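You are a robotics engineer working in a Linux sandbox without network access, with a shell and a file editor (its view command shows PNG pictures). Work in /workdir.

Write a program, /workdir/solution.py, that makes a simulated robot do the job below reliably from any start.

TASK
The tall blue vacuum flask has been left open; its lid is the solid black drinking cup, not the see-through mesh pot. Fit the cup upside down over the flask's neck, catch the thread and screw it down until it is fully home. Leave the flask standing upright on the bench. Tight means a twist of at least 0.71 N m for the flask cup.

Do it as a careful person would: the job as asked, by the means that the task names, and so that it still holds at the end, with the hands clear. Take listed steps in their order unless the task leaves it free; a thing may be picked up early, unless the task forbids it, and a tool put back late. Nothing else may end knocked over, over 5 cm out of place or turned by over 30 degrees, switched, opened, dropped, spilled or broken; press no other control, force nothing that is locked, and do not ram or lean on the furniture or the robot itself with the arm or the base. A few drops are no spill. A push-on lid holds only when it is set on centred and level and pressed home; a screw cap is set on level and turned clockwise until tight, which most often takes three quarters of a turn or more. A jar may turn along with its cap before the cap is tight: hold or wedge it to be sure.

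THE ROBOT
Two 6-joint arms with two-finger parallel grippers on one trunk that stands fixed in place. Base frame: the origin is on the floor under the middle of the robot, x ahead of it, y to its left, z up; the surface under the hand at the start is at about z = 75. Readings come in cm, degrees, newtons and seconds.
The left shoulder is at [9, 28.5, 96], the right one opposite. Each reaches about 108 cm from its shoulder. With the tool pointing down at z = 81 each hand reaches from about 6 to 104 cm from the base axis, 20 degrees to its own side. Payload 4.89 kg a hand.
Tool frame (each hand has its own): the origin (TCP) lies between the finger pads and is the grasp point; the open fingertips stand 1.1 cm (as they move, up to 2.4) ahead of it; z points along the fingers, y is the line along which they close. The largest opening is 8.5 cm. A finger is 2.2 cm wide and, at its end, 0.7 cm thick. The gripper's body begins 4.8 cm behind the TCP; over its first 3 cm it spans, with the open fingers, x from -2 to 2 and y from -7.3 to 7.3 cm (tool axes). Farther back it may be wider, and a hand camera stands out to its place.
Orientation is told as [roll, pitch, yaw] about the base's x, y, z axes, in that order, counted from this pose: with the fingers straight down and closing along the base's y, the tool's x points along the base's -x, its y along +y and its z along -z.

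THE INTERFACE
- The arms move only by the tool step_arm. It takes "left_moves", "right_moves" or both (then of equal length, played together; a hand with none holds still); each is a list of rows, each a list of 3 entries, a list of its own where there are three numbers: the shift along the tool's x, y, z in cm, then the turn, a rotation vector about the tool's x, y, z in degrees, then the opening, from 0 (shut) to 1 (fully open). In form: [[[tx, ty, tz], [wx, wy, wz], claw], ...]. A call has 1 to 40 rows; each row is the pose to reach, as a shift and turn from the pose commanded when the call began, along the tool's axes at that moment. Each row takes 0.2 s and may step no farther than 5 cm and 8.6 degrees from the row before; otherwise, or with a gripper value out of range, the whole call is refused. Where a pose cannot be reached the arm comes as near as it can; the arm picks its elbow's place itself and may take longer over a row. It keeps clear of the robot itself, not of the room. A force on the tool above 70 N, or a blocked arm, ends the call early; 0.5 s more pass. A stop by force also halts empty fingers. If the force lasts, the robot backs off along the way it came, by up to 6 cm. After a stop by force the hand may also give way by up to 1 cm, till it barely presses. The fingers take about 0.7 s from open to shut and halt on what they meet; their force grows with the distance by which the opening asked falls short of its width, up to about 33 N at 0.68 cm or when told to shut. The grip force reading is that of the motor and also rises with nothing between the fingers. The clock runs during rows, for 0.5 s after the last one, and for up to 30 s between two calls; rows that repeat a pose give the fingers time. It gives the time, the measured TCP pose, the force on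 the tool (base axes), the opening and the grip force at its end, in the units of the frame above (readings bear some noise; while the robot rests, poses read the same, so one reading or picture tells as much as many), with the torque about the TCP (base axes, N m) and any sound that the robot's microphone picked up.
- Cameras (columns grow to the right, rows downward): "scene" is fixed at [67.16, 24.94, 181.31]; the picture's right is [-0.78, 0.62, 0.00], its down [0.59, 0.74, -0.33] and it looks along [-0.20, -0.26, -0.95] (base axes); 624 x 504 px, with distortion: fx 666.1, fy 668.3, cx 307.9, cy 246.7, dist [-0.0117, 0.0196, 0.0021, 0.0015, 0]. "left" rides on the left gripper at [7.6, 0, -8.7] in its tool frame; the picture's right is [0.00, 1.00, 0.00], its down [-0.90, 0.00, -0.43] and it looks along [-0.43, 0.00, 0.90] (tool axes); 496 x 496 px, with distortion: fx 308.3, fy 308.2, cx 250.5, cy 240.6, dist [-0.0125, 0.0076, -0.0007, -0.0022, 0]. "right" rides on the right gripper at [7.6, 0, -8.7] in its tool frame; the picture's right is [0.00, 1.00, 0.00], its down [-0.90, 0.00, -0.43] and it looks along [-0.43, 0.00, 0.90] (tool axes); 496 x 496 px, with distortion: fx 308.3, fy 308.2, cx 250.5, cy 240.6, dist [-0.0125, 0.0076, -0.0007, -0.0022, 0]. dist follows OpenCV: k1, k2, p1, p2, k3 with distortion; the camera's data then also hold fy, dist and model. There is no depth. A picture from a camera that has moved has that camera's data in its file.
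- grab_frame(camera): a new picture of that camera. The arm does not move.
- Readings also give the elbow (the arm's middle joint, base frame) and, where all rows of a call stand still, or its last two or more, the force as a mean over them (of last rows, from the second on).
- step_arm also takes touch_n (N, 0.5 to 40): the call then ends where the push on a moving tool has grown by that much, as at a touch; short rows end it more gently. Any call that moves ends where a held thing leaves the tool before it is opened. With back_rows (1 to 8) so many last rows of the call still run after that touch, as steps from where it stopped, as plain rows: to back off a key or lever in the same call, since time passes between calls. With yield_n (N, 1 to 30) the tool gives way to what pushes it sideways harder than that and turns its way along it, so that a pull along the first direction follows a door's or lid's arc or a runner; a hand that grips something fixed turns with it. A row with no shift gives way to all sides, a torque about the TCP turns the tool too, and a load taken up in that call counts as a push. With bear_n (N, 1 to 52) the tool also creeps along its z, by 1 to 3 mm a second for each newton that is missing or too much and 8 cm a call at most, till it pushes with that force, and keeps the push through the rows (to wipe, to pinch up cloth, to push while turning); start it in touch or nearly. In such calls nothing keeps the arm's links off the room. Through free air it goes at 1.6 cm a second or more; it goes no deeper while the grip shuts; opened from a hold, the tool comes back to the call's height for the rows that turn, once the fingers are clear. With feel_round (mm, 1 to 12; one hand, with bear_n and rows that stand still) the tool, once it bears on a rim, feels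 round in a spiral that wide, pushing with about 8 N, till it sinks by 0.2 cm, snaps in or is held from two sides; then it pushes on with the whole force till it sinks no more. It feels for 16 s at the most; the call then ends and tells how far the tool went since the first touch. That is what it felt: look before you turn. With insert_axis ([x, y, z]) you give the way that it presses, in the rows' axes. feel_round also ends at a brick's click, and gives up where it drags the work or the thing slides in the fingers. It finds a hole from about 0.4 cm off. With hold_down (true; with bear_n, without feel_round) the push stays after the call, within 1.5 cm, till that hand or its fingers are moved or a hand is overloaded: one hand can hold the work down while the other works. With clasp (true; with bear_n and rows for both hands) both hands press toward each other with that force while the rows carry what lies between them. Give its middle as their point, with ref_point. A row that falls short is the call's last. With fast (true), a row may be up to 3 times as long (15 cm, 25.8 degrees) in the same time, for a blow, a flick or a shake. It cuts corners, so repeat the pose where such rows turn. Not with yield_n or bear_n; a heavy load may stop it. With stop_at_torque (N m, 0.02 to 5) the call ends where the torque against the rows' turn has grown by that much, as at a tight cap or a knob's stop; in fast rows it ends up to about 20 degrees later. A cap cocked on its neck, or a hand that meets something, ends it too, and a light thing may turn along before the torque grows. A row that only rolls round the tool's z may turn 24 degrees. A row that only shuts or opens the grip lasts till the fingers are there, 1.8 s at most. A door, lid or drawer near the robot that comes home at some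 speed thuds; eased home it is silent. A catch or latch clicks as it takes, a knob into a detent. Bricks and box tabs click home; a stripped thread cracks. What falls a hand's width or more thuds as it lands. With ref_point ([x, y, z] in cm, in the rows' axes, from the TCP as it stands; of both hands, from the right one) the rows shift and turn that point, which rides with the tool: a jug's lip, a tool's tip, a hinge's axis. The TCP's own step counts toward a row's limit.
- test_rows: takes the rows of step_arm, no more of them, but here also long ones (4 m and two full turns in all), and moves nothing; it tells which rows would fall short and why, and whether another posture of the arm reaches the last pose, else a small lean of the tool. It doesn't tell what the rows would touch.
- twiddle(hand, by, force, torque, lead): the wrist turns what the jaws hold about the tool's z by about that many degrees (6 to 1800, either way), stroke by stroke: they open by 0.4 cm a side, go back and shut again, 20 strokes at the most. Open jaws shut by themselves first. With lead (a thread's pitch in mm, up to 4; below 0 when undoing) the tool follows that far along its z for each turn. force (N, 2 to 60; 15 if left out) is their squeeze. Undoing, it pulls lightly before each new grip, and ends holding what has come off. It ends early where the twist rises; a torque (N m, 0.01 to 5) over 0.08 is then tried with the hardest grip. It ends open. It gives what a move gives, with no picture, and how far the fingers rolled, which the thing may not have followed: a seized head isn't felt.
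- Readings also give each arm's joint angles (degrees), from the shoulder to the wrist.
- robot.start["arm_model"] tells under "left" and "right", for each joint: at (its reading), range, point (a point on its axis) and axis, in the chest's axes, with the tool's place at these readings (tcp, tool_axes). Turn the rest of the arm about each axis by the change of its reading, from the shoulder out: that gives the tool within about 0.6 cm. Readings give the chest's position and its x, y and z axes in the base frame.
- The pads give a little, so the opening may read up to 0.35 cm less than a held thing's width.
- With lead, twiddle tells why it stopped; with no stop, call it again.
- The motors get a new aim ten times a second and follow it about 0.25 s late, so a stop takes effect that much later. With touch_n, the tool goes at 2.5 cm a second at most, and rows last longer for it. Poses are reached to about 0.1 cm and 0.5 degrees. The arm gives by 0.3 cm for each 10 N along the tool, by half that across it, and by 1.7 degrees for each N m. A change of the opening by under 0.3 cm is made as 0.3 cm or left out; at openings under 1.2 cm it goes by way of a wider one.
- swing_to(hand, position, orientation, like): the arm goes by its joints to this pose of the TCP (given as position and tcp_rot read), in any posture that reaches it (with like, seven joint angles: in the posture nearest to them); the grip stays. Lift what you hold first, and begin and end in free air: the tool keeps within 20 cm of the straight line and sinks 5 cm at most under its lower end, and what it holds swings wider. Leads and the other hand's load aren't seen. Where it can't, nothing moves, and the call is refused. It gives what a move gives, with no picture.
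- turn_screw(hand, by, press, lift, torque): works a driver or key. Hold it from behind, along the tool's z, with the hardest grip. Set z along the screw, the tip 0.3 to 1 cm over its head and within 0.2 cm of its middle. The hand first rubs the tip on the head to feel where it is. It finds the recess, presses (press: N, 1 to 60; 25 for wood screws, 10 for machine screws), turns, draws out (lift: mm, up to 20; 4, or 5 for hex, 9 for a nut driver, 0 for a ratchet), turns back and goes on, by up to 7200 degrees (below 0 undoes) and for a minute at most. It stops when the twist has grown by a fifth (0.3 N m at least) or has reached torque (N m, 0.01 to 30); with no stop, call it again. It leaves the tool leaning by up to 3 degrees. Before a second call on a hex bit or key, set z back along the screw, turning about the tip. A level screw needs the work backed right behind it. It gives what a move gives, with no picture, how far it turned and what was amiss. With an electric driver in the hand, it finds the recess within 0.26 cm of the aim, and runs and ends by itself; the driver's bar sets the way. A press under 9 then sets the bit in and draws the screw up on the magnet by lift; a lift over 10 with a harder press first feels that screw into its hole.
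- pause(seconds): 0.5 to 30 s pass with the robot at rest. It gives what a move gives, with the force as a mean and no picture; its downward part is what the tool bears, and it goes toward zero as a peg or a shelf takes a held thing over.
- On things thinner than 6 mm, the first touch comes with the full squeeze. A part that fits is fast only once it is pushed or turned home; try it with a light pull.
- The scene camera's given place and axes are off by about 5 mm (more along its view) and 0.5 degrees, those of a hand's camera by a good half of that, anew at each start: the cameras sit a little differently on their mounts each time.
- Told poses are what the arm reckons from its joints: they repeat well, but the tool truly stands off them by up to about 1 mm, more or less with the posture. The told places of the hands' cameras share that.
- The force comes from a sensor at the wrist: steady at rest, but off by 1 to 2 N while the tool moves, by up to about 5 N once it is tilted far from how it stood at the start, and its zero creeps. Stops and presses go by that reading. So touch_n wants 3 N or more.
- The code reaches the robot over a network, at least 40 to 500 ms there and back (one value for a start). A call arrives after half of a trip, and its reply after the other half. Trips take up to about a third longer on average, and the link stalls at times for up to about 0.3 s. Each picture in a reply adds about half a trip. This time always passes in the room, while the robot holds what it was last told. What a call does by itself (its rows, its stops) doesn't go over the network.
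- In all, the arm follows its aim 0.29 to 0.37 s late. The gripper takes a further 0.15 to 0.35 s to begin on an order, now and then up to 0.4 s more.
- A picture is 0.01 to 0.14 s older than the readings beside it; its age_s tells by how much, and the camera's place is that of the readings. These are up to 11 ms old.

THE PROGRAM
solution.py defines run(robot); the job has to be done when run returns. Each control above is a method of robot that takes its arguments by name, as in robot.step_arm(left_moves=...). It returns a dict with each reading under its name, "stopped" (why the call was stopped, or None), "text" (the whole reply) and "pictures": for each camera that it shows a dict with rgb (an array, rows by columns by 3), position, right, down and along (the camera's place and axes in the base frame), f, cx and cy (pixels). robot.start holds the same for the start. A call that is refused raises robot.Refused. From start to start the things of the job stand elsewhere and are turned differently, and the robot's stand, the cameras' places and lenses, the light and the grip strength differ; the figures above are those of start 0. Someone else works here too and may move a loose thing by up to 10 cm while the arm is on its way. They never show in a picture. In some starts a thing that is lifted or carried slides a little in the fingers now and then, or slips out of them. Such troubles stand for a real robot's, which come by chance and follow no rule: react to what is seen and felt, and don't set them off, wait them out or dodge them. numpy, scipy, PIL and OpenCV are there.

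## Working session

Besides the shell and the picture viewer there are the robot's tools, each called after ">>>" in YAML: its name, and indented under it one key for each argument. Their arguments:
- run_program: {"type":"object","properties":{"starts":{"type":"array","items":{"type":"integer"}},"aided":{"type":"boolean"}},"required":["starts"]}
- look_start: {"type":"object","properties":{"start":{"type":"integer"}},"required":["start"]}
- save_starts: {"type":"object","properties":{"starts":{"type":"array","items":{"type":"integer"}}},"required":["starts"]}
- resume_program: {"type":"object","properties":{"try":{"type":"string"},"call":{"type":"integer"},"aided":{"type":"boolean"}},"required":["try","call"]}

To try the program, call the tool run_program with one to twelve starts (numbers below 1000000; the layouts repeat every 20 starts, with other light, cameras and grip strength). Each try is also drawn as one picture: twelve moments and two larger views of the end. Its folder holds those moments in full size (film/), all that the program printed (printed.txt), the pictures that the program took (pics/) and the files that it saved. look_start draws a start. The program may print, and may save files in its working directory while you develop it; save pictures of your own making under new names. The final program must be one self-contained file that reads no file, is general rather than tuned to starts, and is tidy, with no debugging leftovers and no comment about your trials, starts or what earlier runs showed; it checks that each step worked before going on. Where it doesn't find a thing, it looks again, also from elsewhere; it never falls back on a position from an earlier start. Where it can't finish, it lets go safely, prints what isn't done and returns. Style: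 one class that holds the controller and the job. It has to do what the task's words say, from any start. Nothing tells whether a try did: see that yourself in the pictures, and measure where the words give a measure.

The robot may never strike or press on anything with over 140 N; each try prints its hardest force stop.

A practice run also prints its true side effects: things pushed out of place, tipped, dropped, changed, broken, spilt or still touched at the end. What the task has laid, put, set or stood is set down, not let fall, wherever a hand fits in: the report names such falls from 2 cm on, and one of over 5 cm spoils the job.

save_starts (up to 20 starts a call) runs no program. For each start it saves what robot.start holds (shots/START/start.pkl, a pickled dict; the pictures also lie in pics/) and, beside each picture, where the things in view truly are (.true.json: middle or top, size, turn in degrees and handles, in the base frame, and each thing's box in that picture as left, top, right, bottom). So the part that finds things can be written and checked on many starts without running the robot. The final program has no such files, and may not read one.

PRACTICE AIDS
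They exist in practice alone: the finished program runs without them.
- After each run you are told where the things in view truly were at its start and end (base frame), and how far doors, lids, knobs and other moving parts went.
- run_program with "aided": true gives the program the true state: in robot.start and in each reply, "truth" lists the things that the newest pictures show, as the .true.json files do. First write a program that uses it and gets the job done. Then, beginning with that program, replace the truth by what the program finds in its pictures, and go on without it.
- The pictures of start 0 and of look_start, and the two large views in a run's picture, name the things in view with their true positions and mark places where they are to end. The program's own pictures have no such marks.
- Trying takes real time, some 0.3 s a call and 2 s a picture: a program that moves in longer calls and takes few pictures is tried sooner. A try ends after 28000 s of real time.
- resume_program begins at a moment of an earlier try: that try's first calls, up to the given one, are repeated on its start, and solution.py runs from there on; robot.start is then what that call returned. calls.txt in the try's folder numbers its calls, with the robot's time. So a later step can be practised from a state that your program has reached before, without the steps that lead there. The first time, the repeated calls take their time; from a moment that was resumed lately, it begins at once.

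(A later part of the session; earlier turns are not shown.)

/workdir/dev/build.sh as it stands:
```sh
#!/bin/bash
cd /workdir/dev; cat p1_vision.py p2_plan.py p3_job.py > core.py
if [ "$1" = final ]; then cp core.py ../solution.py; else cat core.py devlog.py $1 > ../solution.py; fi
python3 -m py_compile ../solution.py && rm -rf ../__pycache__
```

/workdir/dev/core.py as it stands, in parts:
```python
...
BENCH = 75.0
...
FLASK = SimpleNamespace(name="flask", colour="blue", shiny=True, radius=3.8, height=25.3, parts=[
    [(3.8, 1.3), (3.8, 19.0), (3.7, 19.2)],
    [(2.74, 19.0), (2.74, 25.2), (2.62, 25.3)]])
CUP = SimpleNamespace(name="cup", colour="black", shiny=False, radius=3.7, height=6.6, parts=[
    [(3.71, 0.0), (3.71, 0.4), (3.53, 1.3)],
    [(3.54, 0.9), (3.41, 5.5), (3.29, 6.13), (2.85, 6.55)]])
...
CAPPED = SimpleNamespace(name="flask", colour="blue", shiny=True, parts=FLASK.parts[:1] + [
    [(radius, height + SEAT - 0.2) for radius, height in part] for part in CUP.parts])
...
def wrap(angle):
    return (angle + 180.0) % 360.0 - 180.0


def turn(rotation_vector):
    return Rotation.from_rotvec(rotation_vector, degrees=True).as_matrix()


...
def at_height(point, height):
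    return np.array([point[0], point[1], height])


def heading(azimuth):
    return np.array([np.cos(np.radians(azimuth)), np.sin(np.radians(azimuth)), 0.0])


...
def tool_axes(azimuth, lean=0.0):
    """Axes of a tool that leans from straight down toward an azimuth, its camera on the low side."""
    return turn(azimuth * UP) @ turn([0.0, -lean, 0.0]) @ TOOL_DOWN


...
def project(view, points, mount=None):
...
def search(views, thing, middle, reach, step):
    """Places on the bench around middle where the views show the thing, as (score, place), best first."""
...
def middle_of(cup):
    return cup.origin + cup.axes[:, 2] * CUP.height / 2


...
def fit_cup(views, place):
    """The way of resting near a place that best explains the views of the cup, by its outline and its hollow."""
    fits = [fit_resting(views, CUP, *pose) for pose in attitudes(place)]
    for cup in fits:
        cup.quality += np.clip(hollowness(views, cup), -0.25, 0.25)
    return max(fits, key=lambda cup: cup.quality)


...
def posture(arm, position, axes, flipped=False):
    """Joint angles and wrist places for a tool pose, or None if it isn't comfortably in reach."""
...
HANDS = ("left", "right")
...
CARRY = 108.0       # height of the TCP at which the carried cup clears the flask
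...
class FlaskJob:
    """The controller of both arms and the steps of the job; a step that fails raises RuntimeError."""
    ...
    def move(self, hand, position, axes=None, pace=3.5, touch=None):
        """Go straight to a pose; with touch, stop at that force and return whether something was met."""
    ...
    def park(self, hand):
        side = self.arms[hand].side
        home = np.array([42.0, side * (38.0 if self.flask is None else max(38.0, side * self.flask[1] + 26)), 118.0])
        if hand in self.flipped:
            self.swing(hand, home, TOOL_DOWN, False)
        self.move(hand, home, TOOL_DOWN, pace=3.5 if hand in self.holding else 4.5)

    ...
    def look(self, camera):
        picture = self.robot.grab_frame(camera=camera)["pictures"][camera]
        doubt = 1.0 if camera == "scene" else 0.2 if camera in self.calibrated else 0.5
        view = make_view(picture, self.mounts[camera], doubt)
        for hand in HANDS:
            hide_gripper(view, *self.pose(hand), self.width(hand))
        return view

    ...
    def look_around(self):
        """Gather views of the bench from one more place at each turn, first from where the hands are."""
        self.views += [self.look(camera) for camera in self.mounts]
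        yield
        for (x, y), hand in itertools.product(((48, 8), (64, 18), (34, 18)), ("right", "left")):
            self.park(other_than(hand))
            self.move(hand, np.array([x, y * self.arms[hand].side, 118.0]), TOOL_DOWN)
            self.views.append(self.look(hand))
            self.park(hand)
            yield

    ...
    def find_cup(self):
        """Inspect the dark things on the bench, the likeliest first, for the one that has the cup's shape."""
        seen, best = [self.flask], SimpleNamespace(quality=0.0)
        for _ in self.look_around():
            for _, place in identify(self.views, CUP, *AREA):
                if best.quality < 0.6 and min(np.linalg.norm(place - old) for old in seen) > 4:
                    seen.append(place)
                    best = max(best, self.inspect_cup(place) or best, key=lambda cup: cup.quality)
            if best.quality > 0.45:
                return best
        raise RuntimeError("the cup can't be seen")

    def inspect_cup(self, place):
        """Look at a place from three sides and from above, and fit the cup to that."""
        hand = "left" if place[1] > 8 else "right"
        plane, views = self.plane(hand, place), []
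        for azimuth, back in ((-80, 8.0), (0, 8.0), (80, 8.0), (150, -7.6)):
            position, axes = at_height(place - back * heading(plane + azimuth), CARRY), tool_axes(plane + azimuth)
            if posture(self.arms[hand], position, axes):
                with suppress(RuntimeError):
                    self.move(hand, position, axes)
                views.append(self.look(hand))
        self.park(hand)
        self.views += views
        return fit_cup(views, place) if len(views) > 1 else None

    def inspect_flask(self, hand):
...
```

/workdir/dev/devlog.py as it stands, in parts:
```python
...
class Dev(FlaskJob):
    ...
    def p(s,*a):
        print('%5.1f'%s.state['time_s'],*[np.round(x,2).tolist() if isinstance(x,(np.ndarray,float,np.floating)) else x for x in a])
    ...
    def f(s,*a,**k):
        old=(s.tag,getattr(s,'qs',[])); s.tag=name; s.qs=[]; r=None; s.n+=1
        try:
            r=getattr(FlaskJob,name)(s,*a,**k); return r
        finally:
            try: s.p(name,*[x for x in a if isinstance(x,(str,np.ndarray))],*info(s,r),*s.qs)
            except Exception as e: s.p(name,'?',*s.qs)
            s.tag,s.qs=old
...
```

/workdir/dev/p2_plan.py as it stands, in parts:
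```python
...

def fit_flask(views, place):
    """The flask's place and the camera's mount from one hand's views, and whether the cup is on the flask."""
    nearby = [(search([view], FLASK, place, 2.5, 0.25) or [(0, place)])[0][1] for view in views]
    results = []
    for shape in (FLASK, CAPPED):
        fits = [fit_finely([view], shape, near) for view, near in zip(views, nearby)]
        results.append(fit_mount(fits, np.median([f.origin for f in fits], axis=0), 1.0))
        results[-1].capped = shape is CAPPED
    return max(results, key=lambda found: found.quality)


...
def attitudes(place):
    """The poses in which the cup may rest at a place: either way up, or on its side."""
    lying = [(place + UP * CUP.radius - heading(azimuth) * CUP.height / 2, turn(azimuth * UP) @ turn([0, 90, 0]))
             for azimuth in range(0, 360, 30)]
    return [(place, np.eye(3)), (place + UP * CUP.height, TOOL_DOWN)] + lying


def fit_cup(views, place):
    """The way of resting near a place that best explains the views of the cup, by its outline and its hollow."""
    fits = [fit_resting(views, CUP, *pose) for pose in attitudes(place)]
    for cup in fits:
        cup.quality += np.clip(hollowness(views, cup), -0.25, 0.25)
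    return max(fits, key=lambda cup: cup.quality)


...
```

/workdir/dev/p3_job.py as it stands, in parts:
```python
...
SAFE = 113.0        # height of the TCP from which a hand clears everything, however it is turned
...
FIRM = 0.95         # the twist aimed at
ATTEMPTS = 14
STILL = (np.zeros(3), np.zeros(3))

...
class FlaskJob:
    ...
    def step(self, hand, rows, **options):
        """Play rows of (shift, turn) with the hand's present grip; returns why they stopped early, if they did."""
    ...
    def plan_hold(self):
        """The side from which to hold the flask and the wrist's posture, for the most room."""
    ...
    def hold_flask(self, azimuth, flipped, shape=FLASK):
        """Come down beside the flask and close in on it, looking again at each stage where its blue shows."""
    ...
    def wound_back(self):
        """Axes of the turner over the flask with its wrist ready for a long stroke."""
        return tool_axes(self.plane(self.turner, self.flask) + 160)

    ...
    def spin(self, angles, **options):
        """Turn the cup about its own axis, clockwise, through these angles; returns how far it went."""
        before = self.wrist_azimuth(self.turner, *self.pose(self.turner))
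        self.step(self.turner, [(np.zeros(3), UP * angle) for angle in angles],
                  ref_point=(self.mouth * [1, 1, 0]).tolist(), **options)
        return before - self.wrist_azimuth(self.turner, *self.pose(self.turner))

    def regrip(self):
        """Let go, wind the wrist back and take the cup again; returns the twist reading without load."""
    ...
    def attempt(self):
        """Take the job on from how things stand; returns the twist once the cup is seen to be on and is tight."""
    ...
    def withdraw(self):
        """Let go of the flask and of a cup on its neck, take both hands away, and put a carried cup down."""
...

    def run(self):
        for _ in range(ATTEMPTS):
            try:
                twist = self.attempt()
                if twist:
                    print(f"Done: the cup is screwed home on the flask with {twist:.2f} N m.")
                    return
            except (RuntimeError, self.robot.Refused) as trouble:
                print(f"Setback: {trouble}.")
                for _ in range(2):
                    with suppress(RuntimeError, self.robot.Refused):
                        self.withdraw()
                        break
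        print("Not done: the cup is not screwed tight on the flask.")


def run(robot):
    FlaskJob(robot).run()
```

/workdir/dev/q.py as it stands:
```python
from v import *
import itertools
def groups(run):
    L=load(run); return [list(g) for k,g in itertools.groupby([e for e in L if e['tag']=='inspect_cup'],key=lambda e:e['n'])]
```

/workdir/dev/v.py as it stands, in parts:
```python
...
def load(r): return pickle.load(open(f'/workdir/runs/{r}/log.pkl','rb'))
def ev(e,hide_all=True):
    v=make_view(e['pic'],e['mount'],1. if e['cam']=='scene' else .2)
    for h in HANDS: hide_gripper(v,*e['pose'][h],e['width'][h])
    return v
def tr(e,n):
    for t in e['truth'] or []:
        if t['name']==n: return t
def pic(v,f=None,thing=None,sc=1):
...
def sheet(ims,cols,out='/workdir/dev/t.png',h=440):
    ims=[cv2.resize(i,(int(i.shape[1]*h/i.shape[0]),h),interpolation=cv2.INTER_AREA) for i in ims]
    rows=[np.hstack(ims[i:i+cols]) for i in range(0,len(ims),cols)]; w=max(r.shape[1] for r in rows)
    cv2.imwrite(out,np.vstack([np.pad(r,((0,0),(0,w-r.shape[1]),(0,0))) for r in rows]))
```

View /workdir/dev/t.png

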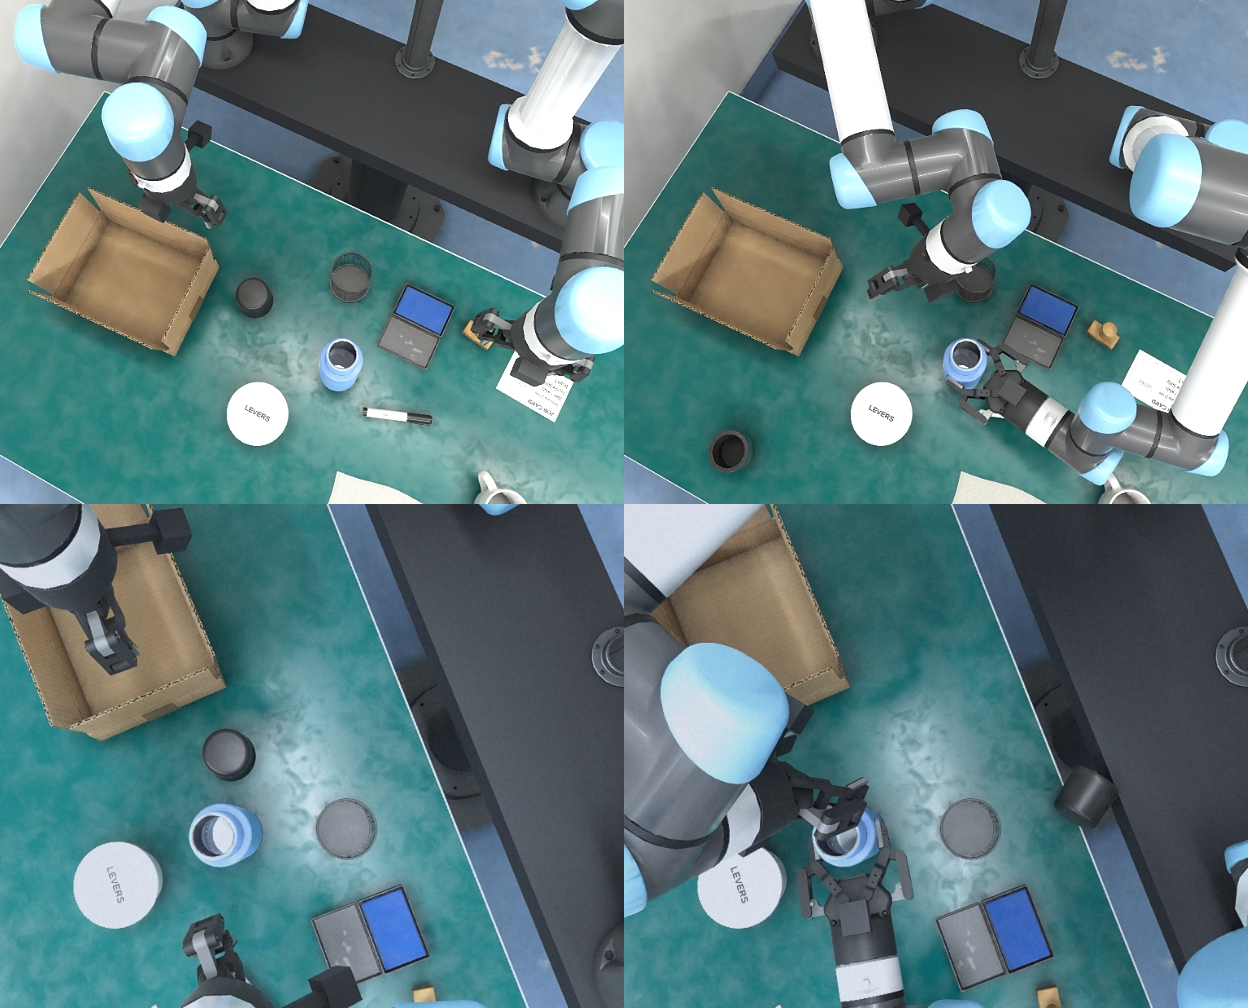

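```bash
cd /workdir/dev; python3 - <<'E'
s=open('p3_job.py').read()
a=s.index("    def inspect_cup(self, place):"); b=s.index("        self.park(hand)\n        self.views += views")
s=s[:a]+'''    def inspect_cup(self, place):
        """Look at a place from three sides and from above, leaning out if it is far, and fit the cup to that."""
        hand = "left" if place[1] > 8 else "right"
        plane, views = self.plane(hand, place), []
        for roll, back in ((80, 8.0), (0, 8.0), (-80, 8.0), (-150, -7.6)):
            for lean in (0, 20):
                axes = tool_axes(plane, lean) @ turn([0, 0, roll])
                position = at_height(place - (CARRY - BENCH) * axes[:, 2] + back * axes[:, 0], CARRY)
                if posture(self.arms[hand], position, axes):
                    with suppress(RuntimeError):
                        self.move(hand, position, axes)
                    views.append(self.look(hand))
                    break
'''+s[b:]
s=s.replace("if best.quality > 0.45:","if best.quality > 0.5:")
open('p3_job.py','w').write(s)
E
./build.sh both.py; python3 - <<'E'
from core import *; import pickle
class R: start=pickle.load(open('/workdir/shots/10/start.pkl','rb'))
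j=FlaskJob(R)
for y in range(30,-41,-10):
    row=[]
    for x in range(30,101,10):
        place=np.array([x,y,75.]); hand="left" if y>8 else "right"; plane=j.plane(hand,place); o=''
        for roll, back in ((80, 8.0), (0, 8.0), (-80, 8.0), (-150, -7.6)):
            c='-'
            for lean in (20,0):
                axes = tool_axes(plane, lean) @ turn([0, 0, roll])
                if posture(j.arms[hand], at_height(place - 33 * axes[:, 2] + back * axes[:, 0], CARRY), axes): c='0L'[lean>0]
            o+=c
        g=sum(all(posture(j.arms[h],at_height(place,z),tool_axes(a,l)) for z in (79,93,108)) for h in HANDS for a in range(0,360,30) for l in (0,35))
        row.append('%s/%2d'%(o,g))
    print('%3d'%y,*row)
print(np.allclose(tool_axes(20,0)@turn([0,0,80]),tool_axes(-60)))
E
```

```text
 30 0000/36 0000/37 0000/28 0000/27 0000/24 0000/19 00L0/ 6 LLLL/ 3
 20 0000/41 0000/45 0000/43 0000/41 0000/26 0000/21 L0L0/ 6 LLLL/ 2
 10 0000/44 0000/46 0000/45 0000/42 0000/38 0000/24 L0L0/ 5 LLLL/ 1
  0 0000/48 0000/44 0000/44 0000/44 0000/36 L000/10 LLLL/ 6 LLLL/ 0
-10 0000/45 0000/46 0000/45 0000/42 0000/38 0000/24 L0LL/ 5 LLLL/ 1
-20 0000/41 0000/45 0000/43 0000/41 0000/26 0000/21 L0L0/ 6 LLLL/ 2
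-30 0000/36 0000/37 0000/28 0000/27 0000/24 0000/19 L000/ 6 LLLL/ 3
-40 0000/12 0000/25 0000/27 0000/25 0000/23 0000/21 L000/ 6 LLLL/ 3
True
```

>>> run_program:
  starts: [70,75,77]
  aided: true

```text
start 70: the program ran to its end; ended at 1356 s after 597 calls; force stops 0; side effects: none; picture: runs/025_start70/film.png
truly, at the start (base frame, cm): vacuum flask middle [60.5, 14.9, 87.6], turned 129.0 degrees; packing carton right flap middle [62.3, -16.4, 86.3], turned to 5.0 degrees (shut -90.0, open 60.0); packing carton back flap middle [52.5, -30.6, 86.8], turned to 4.0 degrees (shut -90.0, open 60.0); packing carton front flap middle [73.7, -29.4, 86.7], turned to 6.0 degrees (shut -90.0, open 60.0); flask cup middle [55.0, -7.0, 78.3], turned 90.0 degrees; packing carton left flap middle [63.7, -43.8, 86.3], turned to 7.0 degrees (shut -90.0, open 60.0); packing carton middle [63.0, -30.0, 78.1], turned 93.0 degrees; rubber stamp middle [41.0, 37.0, 78.9], turned -100.0 degrees; white tub lid middle [75.0, 5.0, 82.9], turned 90.0 degrees
truly, at the end (base frame, cm): vacuum flask middle [60.4, 15.0, 87.6], turned 125.0 degrees; packing carton back flap middle [52.5, -30.5, 86.8], turned to 3.6 degrees (shut -90.0, open 60.0); flask cup middle [60.4, 15.0, 98.2], turned 174.0 degrees; packing carton left flap middle [63.7, -43.8, 86.3], turned to 7.0 degrees (shut -90.0, open 60.0); rubber stamp middle [41.0, 37.0, 78.9], turned -100.0 degrees; packing carton right flap middle [62.3, -16.4, 86.3], turned to 5.0 degrees (shut -90.0, open 60.0); job card middle [45.0, 51.0, 75.0], turned -94.0 degrees
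truly, parts that move: packing carton right flap turns from -90 (shut) to 60 (open) degrees: 5 at the start, 5 to 5 on the way, 5 at the end; packing carton back flap turns from -90 (shut) to 60 (open) degrees: 4 at the start, 3.6 to 4 on the way, 3.6 at the end; packing carton front flap turns from -90 (shut) to 60 (open) degrees: 6 at the start, 6 to 6 on the way, 6 at the end; packing carton left flap turns from -90 (shut) to 60 (open) degrees: 7 at the start, 7 to 7 on the way, 7 at the end
.4 inspect_flask right [0.05, -0.03] False 0.89 0.48
806.0 inspect_flask left [-0.02, 0.06] False 0.92 0.43
831.6 inspect_cup [44.91, -23.3, 75.0] [45.17, -23.3, 78.3] [0.0, 0.0, 1.0] q 0.91 true [45.2, -23.3, 78.3] -52.0 0
831.6 plan_grasp right 50 0.0 0.53 True False
831.6 plan_hold -100.0 False
857.9 hold_flask [0.01, 0.05] 7.2 0.45/0.17 0.91/0.06 0.98/0.02 0.99/0.04
857.9 plan_grasp right 50 0.0 0.53 True False
877.6 pick_cup 7.2 7.2 0.86/0.03 0.79/0.03 0.62/0.10
881.7 take_cup mouth[-0.08  0.    3.77] true[-0.09  0.08  3.79] tilt 0
886.6 MOVED aim_cup flask cup [45.0, -23.4, 107.0] [49.2, -5.3, 78.3] 0
886.6 aim_cup [0.01, 0.05]
886.6 seat_cup 29.21
Setback: the cup slipped from the right hand.
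930.0 inspect_flask right [0.03, -0.04] False 0.89 0.5
947.0 inspect_flask left [-0.04, 0.07] False 0.94 0.44
974.5 inspect_cup [49.39, -5.31, 75.0] [49.19, -5.27, 78.3] [0.0, 0.0, 1.0] q 0.92 true [49.2, -5.3, 78.3] 19.0 0
974.5 plan_grasp right 80 0.0 0.0 True False
974.5 plan_hold -100.0 False
999.1 hold_flask [0.01, 0.06] 7.2 0.49/0.13 0.86/0.03 0.98/0.01 0.98/0.05
999.1 plan_grasp right 80 0.0 0.0 True False
1019.5 pick_cup 7.2 7.36 0.78/0.02 0.65/0.06 0.85/0.07
1025.1 take_cup mouth[0.05 0.   3.8 ] true[ 0.   -0.04  3.86] tilt 0
Setback: the cup slipped from the right hand.
1066.9 inspect_flask right [0.03, -0.04] False 0.89 0.5
1084.1 inspect_flask left [-0.03, 0.06] False 0.93 0.44
1111.7 inspect_cup [49.29, -5.37, 75.0] [49.09, -5.32, 78.3] [0.0, 0.0, 1.0] q 0.92 true [49.1, -5.3, 78.3] 46.0 0
1111.7 plan_grasp right 80 0.0 0.0 True False
1111.7 plan_hold -100.0 False
1138.3 hold_flask [0.02, 0.06] 7.2 0.50/0.12 0.95/0.06 0.99/0.01 0.96/0.02
1138.3 plan_grasp right 80 0.0 0.0 True False
1158.9 pick_cup 7.2 7.33 0.76/0.02 0.68/0.03 0.84/0.04
1163.0 take_cup mouth[-0.02 -0.    3.74] true[-0.08 -0.02  3.81] tilt 0
1170.1 aim_cup [0.01, -0.0] mouth[ 0.11 -0.    3.6 ] true[-0.   -0.05  3.75] tilt 0
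1171.8 MOVED seat_cup flask cup [60.5, 14.9, 104.9] [60.5, 14.9, 98.6] 0
1174.5 DROP ([60.5, 14.9, 98.6], 0)
1174.5 seat_cup 26.81
Setback: emulated slip.
1220.4 inspect_flask right [0.03, -0.02] True 0.44 0.75
1238.1 inspect_flask left [-0.03, 0.08] True 0.46 0.84
1238.1 plan_hold -100.0 False
1260.1 hold_flask [0.02, 0.07] 7.23 0.38/0.18 0.66/0.19 0.70/0.20
1316.0 screw_cup 1.13 19.89 200:0.10 138:-0.45 2:0.50 4:0.69 4:0.79 3:0.95 3:1.15
1356.4 inspect_flask right [0.03, -0.07] True 0.44 0.76
Done: the cup is screwed home on the flask with 1.13 N m.
1356.4 end

start 75: the program ran to its end; ended at 1889 s after 852 calls; force stops 0; side effects: none; picture: runs/025_start75/film.png
truly, at the start (base frame, cm): vacuum flask middle [56.1, 18.9, 87.6], turned 154.0 degrees; packing carton right flap middle [57.3, -11.4, 86.3], turned to 5.0 degrees (shut -90.0, open 60.0); packing carton back flap middle [47.5, -25.6, 86.8], turned to 4.0 degrees (shut -90.0, open 60.0); rubber stamp middle [36.0, 42.0, 78.9], turned -100.0 degrees; marker pen middle [58.0, 34.0, 75.9], turned 110.0 degrees; mug middle [64.0, 56.0, 79.7], turned -130.0 degrees; flask cup middle [50.0, -2.0, 78.3], turned 90.0 degrees
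truly, at the end (base frame, cm): vacuum flask middle [56.1, 18.9, 87.6], turned 150.0 degrees; packing carton back flap middle [47.5, -25.6, 86.8], turned to 4.0 degrees (shut -90.0, open 60.0); flask cup middle [56.1, 18.9, 98.2], turned 75.0 degrees; packing carton left flap middle [58.7, -38.8, 86.3], turned to 7.0 degrees (shut -90.0, open 60.0); rubber stamp middle [36.0, 42.0, 78.9], turned -100.0 degrees; packing carton front flap middle [68.7, -24.4, 86.7], turned to 6.0 degrees (shut -90.0, open 60.0); packing carton right flap middle [57.3, -11.4, 86.3], turned to 5.0 degrees (shut -90.0, open 60.0); job card middle [40.0, 56.0, 75.0], turned -94.0 degrees
truly, parts that move: packing carton right flap turns from -90 (shut) to 60 (open) degrees: 5 at the start, 5 to 5 on the way, 5 at the end; packing carton back flap turns from -90 (shut) to 60 (open) degrees: 4 at the start, 4 to 4 on the way, 4 at the end; packing carton left flap turns from -90 (shut) to 60 (open) degrees: 7 at the start, 7 to 7 on the way, 7 at the end; packing carton front flap turns from -90 (shut) to 60 (open) degrees: 6 at the start, 6 to 6 on the way, 6 at the end
08
1339.9 MOVED set_down flask cup [36.0, -2.9, 78.7] [36.3, -3.1, 78.7] 90
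1346.8 set_down right [36.3, -3.1, 78.7]
1366.5 inspect_flask right [0.06, -0.0] False 0.93 0.46
1382.7 inspect_flask left [0.04, -0.11] False 0.95 0.38
1405.0 inspect_cup [38.07, 13.29, 75.0] [37.81, 13.95, 78.3] [0.0, 0.0, 1.0] q 0.33 true [36.3, -3.1, 78.7] 150.0 90
1429.7 inspect_cup [35.8, -3.72, 75.0] [36.41, -3.08, 78.7] [-0.49, -0.87, 0.0] q 0.91 true [36.3, -3.1, 78.7] 150.0 90
1429.7 plan_grasp left 60.77 35.0 0.01 False True
1429.7 plan_rest [33.0, -24.0, 79.27] [-0.41, -0.71, -0.57]
1453.9 pick_cup 7.29 8.51 0.88/0.24 0.89/0.01 0.78/0.05
1457.0 MOVED  flask cup [36.4, -3.1, 78.7] [39.5, -5.0, 78.7] 90
Setback: the cup slipped from the left hand.
1486.0 inspect_flask right [0.07, -0.01] False 0.96 0.45
1502.1 inspect_flask left [0.04, -0.1] False 0.94 0.45
1525.1 inspect_cup [38.07, 13.29, 75.0] [37.82, 13.94, 78.3] [0.0, 0.0, 1.0] q 0.33 true [39.5, -5.0, 78.7] 149.0 90
1549.2 inspect_cup [38.91, -5.52, 75.0] [39.53, -4.93, 78.7] [-0.5, -0.87, 0.0] q 0.91 true [39.5, -5.0, 78.7] 149.0 90
1549.2 plan_grasp left 59.94 35.0 0.01 False True
1549.2 plan_rest [33.0, -3.0, 79.27] [-0.14, 0.81, -0.57]
1571.7 pick_cup 7.36 8.51 0.93/0.21 0.90/0.05 0.85/0.02
1599.5 set_down left [32.9, -2.4, 78.3]
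1619.0 inspect_flask right [0.07, 0.0] False 0.93 0.44
1634.8 inspect_flask left [0.06, -0.12] False 0.94 0.45
1660.4 inspect_cup [32.64, -2.99, 75.0] [33.0, -2.37, 78.3] [0.0, 0.0, 1.0] q 0.89 true [32.9, -2.4, 78.3] -33.0 0
1660.4 plan_grasp right 100 0.0 0.0 True False
1660.4 plan_hold -75.0 False
1683.1 hold_flask [0.05, -0.12] 7.19 0.50/0.09 0.97/0.09 0.98/0.02 0.97/0.05
1683.1 plan_grasp right 100 0.0 0.0 True False
1702.2 pick_cup 7.19 7.29 0.96/0.04 0.90/0.05 0.85/0.02
1706.0 take_cup mouth[ 0.   -0.    3.76] true[-0.01  0.05  3.85] tilt 0
1712.1 aim_cup [0.09, 0.01] mouth[ 0.1  -0.    3.61] true[-0.03 -0.02  3.84] tilt 0
1713.4 MOVED seat_cup flask cup [56.1, 18.9, 104.8] [56.1, 18.9, 98.6] 0
1716.0 DROP ([56.1, 18.9, 98.6], 0)
1716.0 seat_cup 26.75
Setback: emulated slip.
1757.9 inspect_flask right [0.06, 0.01] True 0.43 0.72
1774.5 inspect_flask left [0.03, -0.09] True 0.46 0.83
1774.5 plan_hold -105.0 False
1795.4 hold_flask [0.04, -0.09] 7.19 0.40/0.02 0.64/0.09 0.78/0.21
1850.3 screw_cup 0.91 19.89 200:0.09 137:-0.37 2:0.44 4:0.62 4:0.83 3:0.92 3:0.80
1888.8 inspect_flask right [0.1, 0.03] True 0.43 0.74
Done: the cup is screwed home on the flask with 0.91 N m.
1888.8 end

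start 77: the program ran to its end; ended at 716 s after 311 calls; force stops 0; side effects: none; picture: runs/025_start77/film.png
truly, at the start (base frame, cm): vacuum flask middle [68.5, 0.4, 87.6], turned -91.0 degrees; packing carton back flap middle [57.5, -35.6, 86.8], turned to 4.0 degrees (shut -90.0, open 60.0); packing carton right flap middle [67.3, -21.4, 86.3], turned to 5.0 degrees (shut -90.0, open 60.0); flask cup middle [60.0, -12.0, 78.3], turned 90.0 degrees; packing carton front flap middle [78.7, -34.4, 86.7], turned to 6.0 degrees (shut -90.0, open 60.0); packing carton left flap middle [68.7, -48.8, 86.3], turned to 7.0 degrees (shut -90.0, open 60.0); packing carton middle [68.0, -35.0, 78.1], turned 93.0 degrees
truly, at the end (base frame, cm): vacuum flask middle [68.5, 0.5, 87.6], turned -109.0 degrees; packing carton back flap middle [57.5, -35.6, 86.8], turned to 4.0 degrees (shut -90.0, open 60.0); rubber stamp middle [46.0, 32.0, 78.9], turned -100.0 degrees; packing carton left flap middle [68.7, -48.8, 86.3], turned to 7.0 degrees (shut -90.0, open 60.0); packing carton right flap middle [67.3, -21.4, 86.3], turned to 5.0 degrees (shut -90.0, open 60.0); job card middle [50.0, 46.0, 75.0], turned -94.0 degrees
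truly, parts that move: packing carton back flap turns from -90 (shut) to 60 (open) degrees: 4 at the start, 4 to 4 on the way, 4 at the end; packing carton right flap turns from -90 (shut) to 60 (open) degrees: 5 at the start, 5 to 5 on the way, 5 at the end; packing carton front flap turns from -90 (shut) to 60 (open) degrees: 6 at the start, 6 to 6 on the way, 6 at the end; packing carton left flap turns from -90 (shut) to 60 (open) degrees: 7 at the start, 7 to 7 on the way, 7 at the end
e_cup mouth[0.04 0.   3.7 ] true[-0.06 -0.01  3.76] tilt 0
116.9 MOVED  flask cup [60.5, -11.5, 107.6] [58.8, -15.2, 78.7] 90
116.9 SOUND : thud
119.6 DROP ([58.8, -15.2, 78.7], 90)
Setback: emulated slip.
157.0 inspect_flask right [-0.01, -0.07] False 0.88 0.46
174.5 inspect_flask left [0.01, 0.03] False 0.92 0.45
199.0 inspect_cup [59.35, -14.6, 75.0] [58.69, -15.24, 78.7] [-0.65, -0.76, 0.0] q 0.8 true [58.8, -15.2, 78.7] 140.0 90
199.0 plan_grasp left -40.59 15.0 0.44 False False
199.0 plan_rest [45.32, -15.56, 81.11] [-0.13, 0.22, -0.97]
226.0 pick_cup 6.6 8.52 0.75/0.20 0.76/0.08 0.65/0.07
248.5 MOVED set_down flask cup [45.0, -15.1, 78.7] [45.5, -15.9, 78.7] 90
256.6 set_down left [45.5, -15.9, 78.7]
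276.7 inspect_flask right [-0.0, -0.07] False 0.87 0.45
294.6 inspect_flask left [0.02, 0.05] False 0.92 0.45
321.6 inspect_cup [48.11, 3.11, 75.0] [47.85, 3.88, 78.3] [0.0, 0.0, 1.0] q 0.41 true [45.5, -15.9, 78.7] -60.0 90
345.5 inspect_cup [45.82, -15.93, 75.0] [45.43, -15.88, 78.7] [0.87, 0.5, 0.0] q 0.89 true [45.5, -15.9, 78.7] -60.0 90
345.5 plan_grasp right 210.04 35.0 0.03 False True
345.5 plan_rest [45.0, -15.0, 79.27] [-0.41, -0.71, -0.57]
369.7 pick_cup 8.52 7.28 0.97/0.09 0.92/0.07 0.94/0.04
403.0 set_down right [45.1, -14.9, 78.3]
423.2 inspect_flask right [-0.0, -0.08] False 0.89 0.46
440.8 inspect_flask left [0.02, 0.05] False 0.93 0.43
466.7 inspect_cup [45.08, -14.96, 75.0] [45.03, -14.94, 78.3] [0.0, 0.0, 1.0] q 0.91 true [45.1, -14.9, 78.3] 107.0 0
466.7 plan_grasp right 80 0.0 0.0 True False
466.7 plan_hold -110.0 False
491.4 hold_flask [0.06, 0.04] 7.28 0.55/0.05 0.90/0.14 0.98/0.10 0.99/0.12
491.4 plan_grasp right 80 0.0 0.0 True False
511.6 pick_cup 7.28 7.2 0.86/0.06 0.74/0.04 0.79/0.01
515.6 take_cup mouth[0.   0.   3.66] true[-0.09 -0.02  3.82] tilt 0
522.0 aim_cup [0.0, -0.1] mouth[ 0.01 -0.    3.67] true[ 0.02 -0.05  3.86] tilt 0
523.7 MOVED seat_cup flask cup [68.4, 0.4, 104.9] [68.5, 0.4, 98.6] 0
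526.3 DROP ([68.5, 0.4, 98.6], 0)
526.3 seat_cup 26.76
Setback: emulated slip.
570.5 inspect_flask right [-0.01, -0.04] True 0.4 0.76
588.0 inspect_flask left [-0.01, 0.06] True 0.42 0.72
588.0 plan_hold -105.0 False
610.8 hold_flask [0.04, 0.04] 7.32 0.37/0.15 0.66/0.20 0.70/0.22
677.6 screw_cup 0.94 19.59 200:0.08 138:-0.48 2:0.44 4:0.59 4:0.72 3:0.68 3:0.57 3:0.42 3:0.46 2:0.83 3:0.82 3:0.89 3:0.94 3:0.76
716.0 inspect_flask right [-0.02, -0.06] True 0.41 0.78
Done: the cup is screwed home on the flask with 0.94 N m.
716.0 end
```

```bash
cd /workdir; for s in 70 75; do echo == $s; grep -E 'Setback|DROP|plan_rest|set_down|MOVED|STOP|pick_cup' runs/025_start$s/printed.txt | cut -c1-130 | head -48; done
```

```text
== 70
110.8 pick_cup 7.2 7.36 0.82/0.04 0.68/0.04 0.81/0.10
118.9 MOVED  flask cup [57.1, 0.5, 107.5] [69.9, -5.3, 78.3] 180
121.6 DROP ([69.9, -5.3, 78.3], 180)
Setback: emulated slip.
229.5 plan_rest [39.0, -15.0, 78.8] [0.0, 0.0, -1.0]
254.7 pick_cup 8.51 7.36 0.85/0.10 0.70/0.06 0.58/0.07
282.5 set_down right [39.0, -15.0, 78.3]
369.9 plan_rest [42.48, -8.16, 78.7] [-0.41, -0.71, -0.57]
395.6 pick_cup 8.51 7.33 0.75/0.04 0.86/0.05 0.54/0.10
402.7 MOVED set_down flask cup [39.1, -15.0, 107.0] [43.9, -28.6, 78.3] 0
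402.7 set_down right [43.9, -28.6, 78.3]
Setback: the cup slipped from the right hand.
517.9 pick_cup 7.2 7.33 0.90/0.12 0.75/0.00 0.85/0.11
525.7 MOVED aim_cup flask cup [43.8, -28.5, 107.4] [45.2, -23.4, 78.3] 0
Setback: the cup slipped from the right hand.
608.3 plan_rest [39.0, -15.0, 79.05] [0.13, 0.22, -0.97]
633.3 pick_cup 7.33 8.48 0.69/0.05 0.72/0.04 0.73/0.04
Setback: the cup slipped from the left hand.
746.4 pick_cup 7.23 8.48 0.86/0.02 0.79/0.01
Setback: something stands in the way to the cup.
877.6 pick_cup 7.2 7.2 0.86/0.03 0.79/0.03 0.62/0.10
886.6 MOVED aim_cup flask cup [45.0, -23.4, 107.0] [49.2, -5.3, 78.3] 0
Setback: the cup slipped from the right hand.
1019.5 pick_cup 7.2 7.36 0.78/0.02 0.65/0.06 0.85/0.07
Setback: the cup slipped from the right hand.
1158.9 pick_cup 7.2 7.33 0.76/0.02 0.68/0.03 0.84/0.04
1171.8 MOVED seat_cup flask cup [60.5, 14.9, 104.9] [60.5, 14.9, 98.6] 0
1174.5 DROP ([60.5, 14.9, 98.6], 0)
Setback: emulated slip.
== 75
102.4 pick_cup 7.33 7.36 0.73/0.21 0.67/0.06 0.69/0.10
110.0 MOVED  flask cup [51.7, 3.3, 107.5] [64.3, 6.7, 78.3] 180
110.0 MOVED  white tub lid [70.0, 10.0, 82.9] [73.9, 10.2, 82.9] 0
110.0 MOVED  white parts tub [70.0, 10.0, 79.0] [73.9, 10.2, 79.0] 0
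112.6 DROP ([64.3, 6.7, 78.3], 180)
Setback: emulated slip.
211.3 plan_rest [48.0, 0.0, 79.05] [-0.24, 0.09, -0.97]
233.9 pick_cup 8.51 7.36 0.63/0.05 0.52/0.04 0.40/0.09
265.5 set_down right [47.9, 0.1, 78.3]
326.3 plan_rest [36.17, -8.04, 78.7] [-0.14, -0.81, -0.57]
351.8 pick_cup 8.51 7.19 0.75/0.03 0.86/0.04 0.59/0.10
380.8 set_down right [35.7, -9.0, 78.7]
463.4 plan_rest [33.0, -24.0, 79.27] [-0.41, -0.71, -0.57]
486.3 pick_cup 7.23 8.48 0.93/0.24 0.99/0.02 0.78/0.03
514.7 set_down left [33.0, -24.0, 78.3]
614.3 pick_cup 7.19 7.36 0.88/0.06 0.81/0.05 0.76/0.05
Setback: the cup slipped from the right hand.
738.5 pick_cup 7.19 7.36 0.82/0.06 0.78/0.07 0.77/0.05
746.3 MOVED aim_cup flask cup [33.1, -24.0, 107.4] [35.2, -23.0, 78.3] 180
Setback: the cup slipped from the right hand.
846.1 plan_rest [36.48, -2.16, 78.7] [-0.41, -0.71, -0.57]
870.5 pick_cup 7.36 8.51 0.70/0.16 0.87/0.03 0.40/0.11
878.4 MOVED set_down flask cup [35.3, -22.9, 107.0] [34.1, -13.8, 78.3] 180
878.4 set_down left [34.1, -13.8, 78.3]
Setback: the cup slipped from the left hand.
944.6 plan_rest [36.48, -8.16, 78.7] [-0.41, -0.71, -0.57]
970.6 pick_cup 8.51 7.36 0.75/0.04 0.86/0.10 0.55/0.12
975.5 MOVED  flask cup [34.1, -13.8, 78.3] [34.4, -13.9, 78.3] 180
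Setback: the cup slipped from the right hand.
Setback: the cup can't be seen.
1290.7 plan_rest [36.48, -2.16, 78.7] [-0.41, -0.71, -0.57]
1318.7 pick_cup 8.51 7.33 0.78/0.50 0.88/0.05 0.54/0.08
1339.9 MOVED set_down flask cup [36.0, -2.9, 78.7] [36.3, -3.1, 78.7] 90
1346.8 set_down right [36.3, -3.1, 78.7]
1429.7 plan_rest [33.0, -24.0, 79.27] [-0.41, -0.71, -0.57]
1453.9 pick_cup 7.29 8.51 0.88/0.24 0.89/0.01 0.78/0.05
1457.0 MOVED  flask cup [36.4, -3.1, 78.7] [39.5, -5.0, 78.7] 90
Setback: the cup slipped from the left hand.
1549.2 plan_rest [33.0, -3.0, 79.27] [-0.14, 0.81, -0.57]
1571.7 pick_cup 7.36 8.51 0.93/0.21 0.90/0.05 0.85/0.02
1599.5 set_down left [32.9, -2.4, 78.3]
1702.2 pick_cup 7.19 7.29 0.96/0.04 0.90/0.05 0.85/0.02
1713.4 MOVED seat_cup flask cup [56.1, 18.9, 104.8] [56.1, 18.9, 98.6] 0
1716.0 DROP ([56.1, 18.9, 98.6], 0)
Setback: emulated slip.
```

```bash
cd /workdir; awk '$1>975 && $1<1300' runs/025_start75/printed.txt | cut -c1-150; cd dev; python3 - <<'E'
from q import *
L=load('025_start75')
G=[(tag,list(g)) for (n,tag),g in itertools.groupby(L,key=lambda e:(e['n'],e['tag']))]
# attempts start with a survey: three untagged views
idx=[i for i,e in enumerate(L) if e['cam']=='scene' and e['tag']=='' and L[i-1]['cam']=='right' and L[i-2]['cam']=='left']
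for i in idx:
    t=None
    for e in L[:i+20]: t=tr(e,'flask cup') or t
    if L[i-3]['tag']!='inspect_flask': continue
    V=[ev(e) for e in L[i-11:i+1]]
    S=search(V,CUP,(60,0),35,1.)
    sc=search(V,CUP,t['centre'][:2],2,1.)
    print(i,t['centre'],t['tilt'],[(round(float(s),2),p[:2].tolist()) for s,p in S],'true',round(float(sc[0][0]),2) if sc else None)
E
```

```text
975.5 MOVED  flask cup [34.1, -13.8, 78.3] [34.4, -13.9, 78.3] 180
1002.9 inspect_flask right [0.07, -0.01] False 0.94 0.44
1018.5 inspect_flask left [0.05, -0.1] False 0.95 0.39
1041.8 inspect_cup [38.07, 13.28, 75.0] [37.82, 13.96, 78.3] [0.0, 0.0, 1.0] q 0.34 true [34.4, -13.9, 78.3] 179.0 180
1064.3 inspect_cup [32.52, -16.12, 75.0] [34.17, -14.37, 78.3] [0.0, 0.0, -1.0] q 0.49 true [34.4, -13.9, 78.3] 179.0 180
1085.1 inspect_cup [43.23, 30.0, 75.0] [43.09, 30.89, 78.7] [-0.06, -1.0, 0.0] q 0.39 true [34.4, -13.9, 78.3] 179.0 180
1119.5 inspect_cup [43.0, 34.0, 75.0] [43.17, 31.84, 78.7] [0.02, 1.0, 0.0] q 0.36 true [34.4, -13.9, 78.3] 179.0 180
1207.4 inspect_flask right [0.07, 0.01] False 0.95 0.45
1223.5 inspect_flask left [0.06, -0.1] False 0.94 0.38
1246.2 inspect_cup [38.08, 13.28, 75.0] [37.84, 13.93, 78.3] [0.0, 0.0, 1.0] q 0.36 true [34.4, -13.9, 78.3] 179.0 180
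1270.1 inspect_cup [32.52, -16.12, 75.0] [34.21, -14.28, 78.3] [0.0, 0.0, -1.0] q 0.55 true [34.4, -13.9, 78.3] 179.0 180
1290.7 inspect_cup [43.04, 30.23, 75.0] [42.87, 30.13, 78.7] [-1.0, -0.04, 0.0] q 0.35 true [34.4, -13.9, 78.3] 179.0 180
1290.7 plan_grasp right 110 35.0 0.01 False True
1290.7 plan_rest [36.48, -2.16, 78.7] [-0.41, -0.71, -0.57]
2 [50.0, -2.0, 78.3] 0 [] true None
11 [64.3, 6.7, 78.3] 180 [(0.86, [50.0, -2.0]), (0.66, [38.0, 14.0]), (0.6, [44.0, 28.0]), (0.16, [43.0, 34.0])] true None
36 [47.9, 0.1, 78.3] 180 [(0.7, [39.0, 14.0]), (0.6, [44.0, 29.0]), (0.53, [64.0, 6.0])] true None
59 [47.9, 0.1, 78.3] 180 [(0.7, [39.0, 14.0]), (0.68, [47.0, -1.0]), (0.6, [44.0, 29.0])] true 0.67
78 [33.0, -24.0, 78.3] 0 [(0.83, [36.0, -9.0]), (0.7, [39.0, 14.0]), (0.61, [44.0, 29.0])] true None
101 [33.0, -24.0, 78.3] 0 [(0.86, [33.0, -24.0]), (0.7, [39.0, 14.0]), (0.61, [44.0, 29.0])] true 0.86
125 [35.2, -23.0, 78.3] 180 [(0.85, [33.0, -24.0]), (0.7, [39.0, 14.0]), (0.62, [44.0, 29.0])] true 0.86
149 [35.2, -23.0, 78.3] 180 [(0.7, [39.0, 14.0]), (0.61, [44.0, 29.0]), (0.58, [35.0, -23.0])] true 0.58
172 [34.1, -13.8, 78.3] 180 [(0.7, [39.0, 14.0]), (0.61, [44.0, 29.0]), (0.58, [33.0, -15.0])] true 0.58
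191 [34.4, -13.9, 78.3] 180 [(0.7, [39.0, 14.0]), (0.6, [44.0, 29.0]), (0.58, [33.0, -15.0])] true 0.59
225 [36.3, -3.1, 78.7] 90 [(0.7, [39.0, 14.0]), (0.6, [44.0, 29.0]), (0.57, [33.0, -15.0])] true None
252 [39.5, -5.0, 78.7] 90 [(0.85, [36.0, -3.0]), (0.7, [39.0, 14.0]), (0.61, [44.0, 29.0])] true 0.46
275 [32.9, -2.4, 78.3] 0 [(0.77, [39.0, -5.0]), (0.7, [39.0, 14.0]), (0.61, [44.0, 29.0])] true None
298 [56.1, 18.9, 98.6] 0 [(0.88, [33.0, -3.0]), (0.7, [39.0, 14.0]), (0.6, [44.0, 29.0])] true None
```

```bash
cd /workdir/dev; cat > reg5.py <<'E'
from q import *
import glob,os,time
from multiprocessing import Pool
def one(run):
    L=load(run); out=[]; seen=set()
    for g in groups(run):
        if len(g)<4: continue
        t=None
        for e in L:
            if e['n']<=g[0]['n'] and e['truth']: t=tr(e,'flask cup') or t
        p,a=g[0]['pose'][g[0]['cam']]; pl=at_height(p-8*a[:,0],BENCH); key=tuple(np.round(pl[:2]/2))
        if key in seen or t is None or a[2,2]>-.99: continue
        seen.add(key); true=np.linalg.norm((pl-t['centre'])[:2])<5
        if true and t['tilt']==0: continue
        V=[ev(e) for e in g]; row=[]
        f0=fit_cup(V,pl); f1=fit_cup(V,(search(V,CUP,pl,4,.5) or [(0,pl)])[0][1]); f2=fit_cup(V,at_height(middle_of(f0),BENCH))
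        out.append((run,bool(true),t['tilt'],[round(float(f.quality),2) for f in (f0,f1,f2)],[round(float(np.linalg.norm(middle_of(f)-t['centre'])),2) for f in (f0,f1,f2)]))
    return out
if __name__=='__main__':
    runs=[r for r in sorted(os.path.basename(os.path.dirname(p)) for p in glob.glob('/workdir/runs/*/log.pkl')) if r[:3] in('015','017','018','022','024','025')]
    with Pool(2) as p: O=sum(p.map(one,runs,1),[])
    for tilt in (90,180):
        d=np.array([o[3]+o[4] for o in O if o[1] and o[2]==tilt]); print(tilt,len(d),d.mean(0).round(2),d.min(0),d.max(0))
    d=np.array([o[3] for o in O if not o[1]]); print('imp',len(d),d.mean(0).round(2),np.sort(d,0)[-4:].T.tolist())
    for o in O:
        if o[1] and (min(o[3])<.68 or max(o[4])>.2): print(o)
E
time OMP_NUM_THREADS=1 python3 reg5.py
```

```text
90 24 [0.86 0.86 0.86 0.06 0.06 0.06] [0.54 0.54 0.56 0.01 0.01 0.01] [1.13 1.13 1.13 0.12 0.12 0.12]
180 17 [0.92 0.92 0.93 0.06 0.06 0.07] [0.66 0.66 0.67 0.01 0.01 0.01] [1.01 1.02 1.01 0.13 0.14 0.14]
imp 50 [0.3  0.29 0.3 ] [[0.41, 0.41, 0.41, 0.43], [0.39, 0.4, 0.41, 0.42], [0.4, 0.41, 0.41, 0.42]]
('015_start40', True, 90, [0.54, 0.54, 0.56], [0.07, 0.06, 0.04])
('015_start40', True, 90, [0.58, 0.59, 0.59], [0.06, 0.06, 0.06])
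('022_start66', True, 180, [0.66, 0.66, 0.67], [0.09, 0.08, 0.09])
('024_start64', True, 90, [0.67, 0.68, 0.7], [0.06, 0.06, 0.06])
real	5m43.989s
user	10m25.144s
sys	0m6.418s
```

```bash
cd /workdir/dev; python3 - <<'E'
from q import *
ims=[]
for g in groups('025_start75'):
    p,a=g[0]['pose'][g[0]['cam']]; pl=at_height(p-8*a[:,0],BENCH)
    if np.linalg.norm(pl[:2]-[32.5,-16.1])>2: continue
    V=[ev(e) for e in g]
    f0=fit_cup(V,pl); f1=fit_cup(V,(search(V,CUP,pl,4,.5) or [(0,pl)])[0][1]); f2=fit_cup(V,at_height(middle_of(f0),BENCH))
    print(pl.round(1),len(g),[(round(float(f.quality),2),middle_of(f).round(2).tolist()) for f in (f0,f1,f2)])
    last=(V,f1)
V,f=last
for v in V:
    c=(project(v,middle_of(f)[None])[0]*2).astype(int)
    im=np.pad(pic(v,f,CUP,2),((200,200),(200,200),(0,0))); ims.append(im[c[1]+50:c[1]+350,c[0]+50:c[0]+350])
sheet(ims,4,h=300)
E
```

```text
[ 32.9 -15.   75. ] 4 [(1.0, [34.16, -13.76, 78.3]), (0.99, [34.17, -13.76, 78.3]), (1.0, [34.17, -13.76, 78.3])]
[ 32.6 -16.1  75. ] 4 [(0.69, [34.3, -14.07, 78.3]), (0.93, [34.53, -13.88, 78.3]), (0.93, [34.52, -13.88, 78.3])]
[ 32.5 -16.2  75. ] 4 [(0.49, [34.12, -14.42, 78.3]), (0.92, [34.53, -13.88, 78.3]), (0.93, [34.53, -13.88, 78.3])]
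```

View /workdir/dev/t.png

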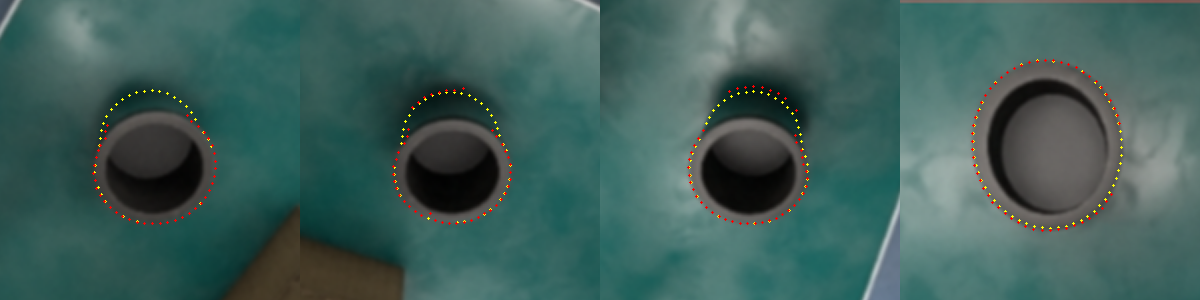

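```bash
cd /workdir/dev; python3 - <<'E'
s=open('p2_plan.py').read()
s=s.replace('''def fit_flask(views, place):''','''def refine(views, thing, place, reach):
    """The likeliest place of the thing around a rough one."""
    found = search(views, thing, place, reach, reach / 10)
    return found[0][1] if found else place


def fit_flask(views, place):''')
s=s.replace("nearby = [(search([view], FLASK, place, 2.5, 0.25) or [(0, place)])[0][1] for view in views]","nearby = [refine([view], FLASK, place, 2.5) for view in views]")
s=s.replace("for pose in attitudes(place)]","for pose in attitudes(refine(views, CUP, place, 4.0))]")
open('p2_plan.py','w').write(s)
s=open('p3_job.py').read()
s=s.replace("ATTEMPTS = 14\n","ATTEMPTS = 30\nPATIENCE = 7        # how often in a row an attempt may come to nothing\n")
a=s.index("    def run(self):"); b=s.index("def run(robot)")
s=s[:a]+'''    def run(self):
        failures = 0
        for _ in range(ATTEMPTS):
            try:
                twist = self.attempt()
                if twist:
                    print(f"Done: the cup is screwed home on the flask with {twist:.2f} N m.")
                    return
                failures = 0
            except (RuntimeError, self.robot.Refused) as trouble:
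                print(f"Setback: {trouble}.")
                self.recover()
                failures += 1
                if failures == PATIENCE:
                    break
        print("Not done: the cup is not screwed tight on the flask.")


'''+s[b:]
s=s.replace('''    def run(self):''','''    def recover(self):
        """Withdraw after a setback, once more if a hand meets something on its way out."""
        for _ in range(2):
            with suppress(RuntimeError, self.robot.Refused):
                return self.withdraw()

    def run(self):''')
s=s.replace("PATIENCE = 7 ","PATIENCE = 8 ")
open('p3_job.py','w').write(s)
E
cat > probe.py <<'E'


# ======== dev: re-measure the twist after the job
_run=Dev.run
def _rel(s):
    h=s.turner; s.move(h,at_height(s.flask-14*heading(s.plane(h,s.flask)),SAFE),tool_axes(s.plane(h,s.flask),10)); s.look(h); s.look('scene'); s.park(h)
    a,b=s.T['flask cup'],s.T['vacuum flask']; s.p('REL',a['yaw'],b['yaw'],float(wrap(a['yaw']-b['yaw'])),a['centre'],a['tilt'],b['tilt'])
def _r(s):
    _run(s); _rel(s)
    s.hold_flask(*s.plan_hold(),CAPPED); s.move(s.turner,at_height(s.flask,CARRY),s.wound_back())
    z=s.regrip(); out=[]
    for i in range(14):
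        a=s.spin([.6,1.2,1.2,1.2],bear_n=15); out.append('%.1f:%.2f'%(a,s.twist()-z))
        if s.twist()-z>.72: break
    s.p('PROBE',*out); s.step(s.turner,[STILL]*4,bear_n=3); s.withdraw(); _rel(s)
Dev.run=_r
E
./build.sh probe.py
```

```text
(no output)
```

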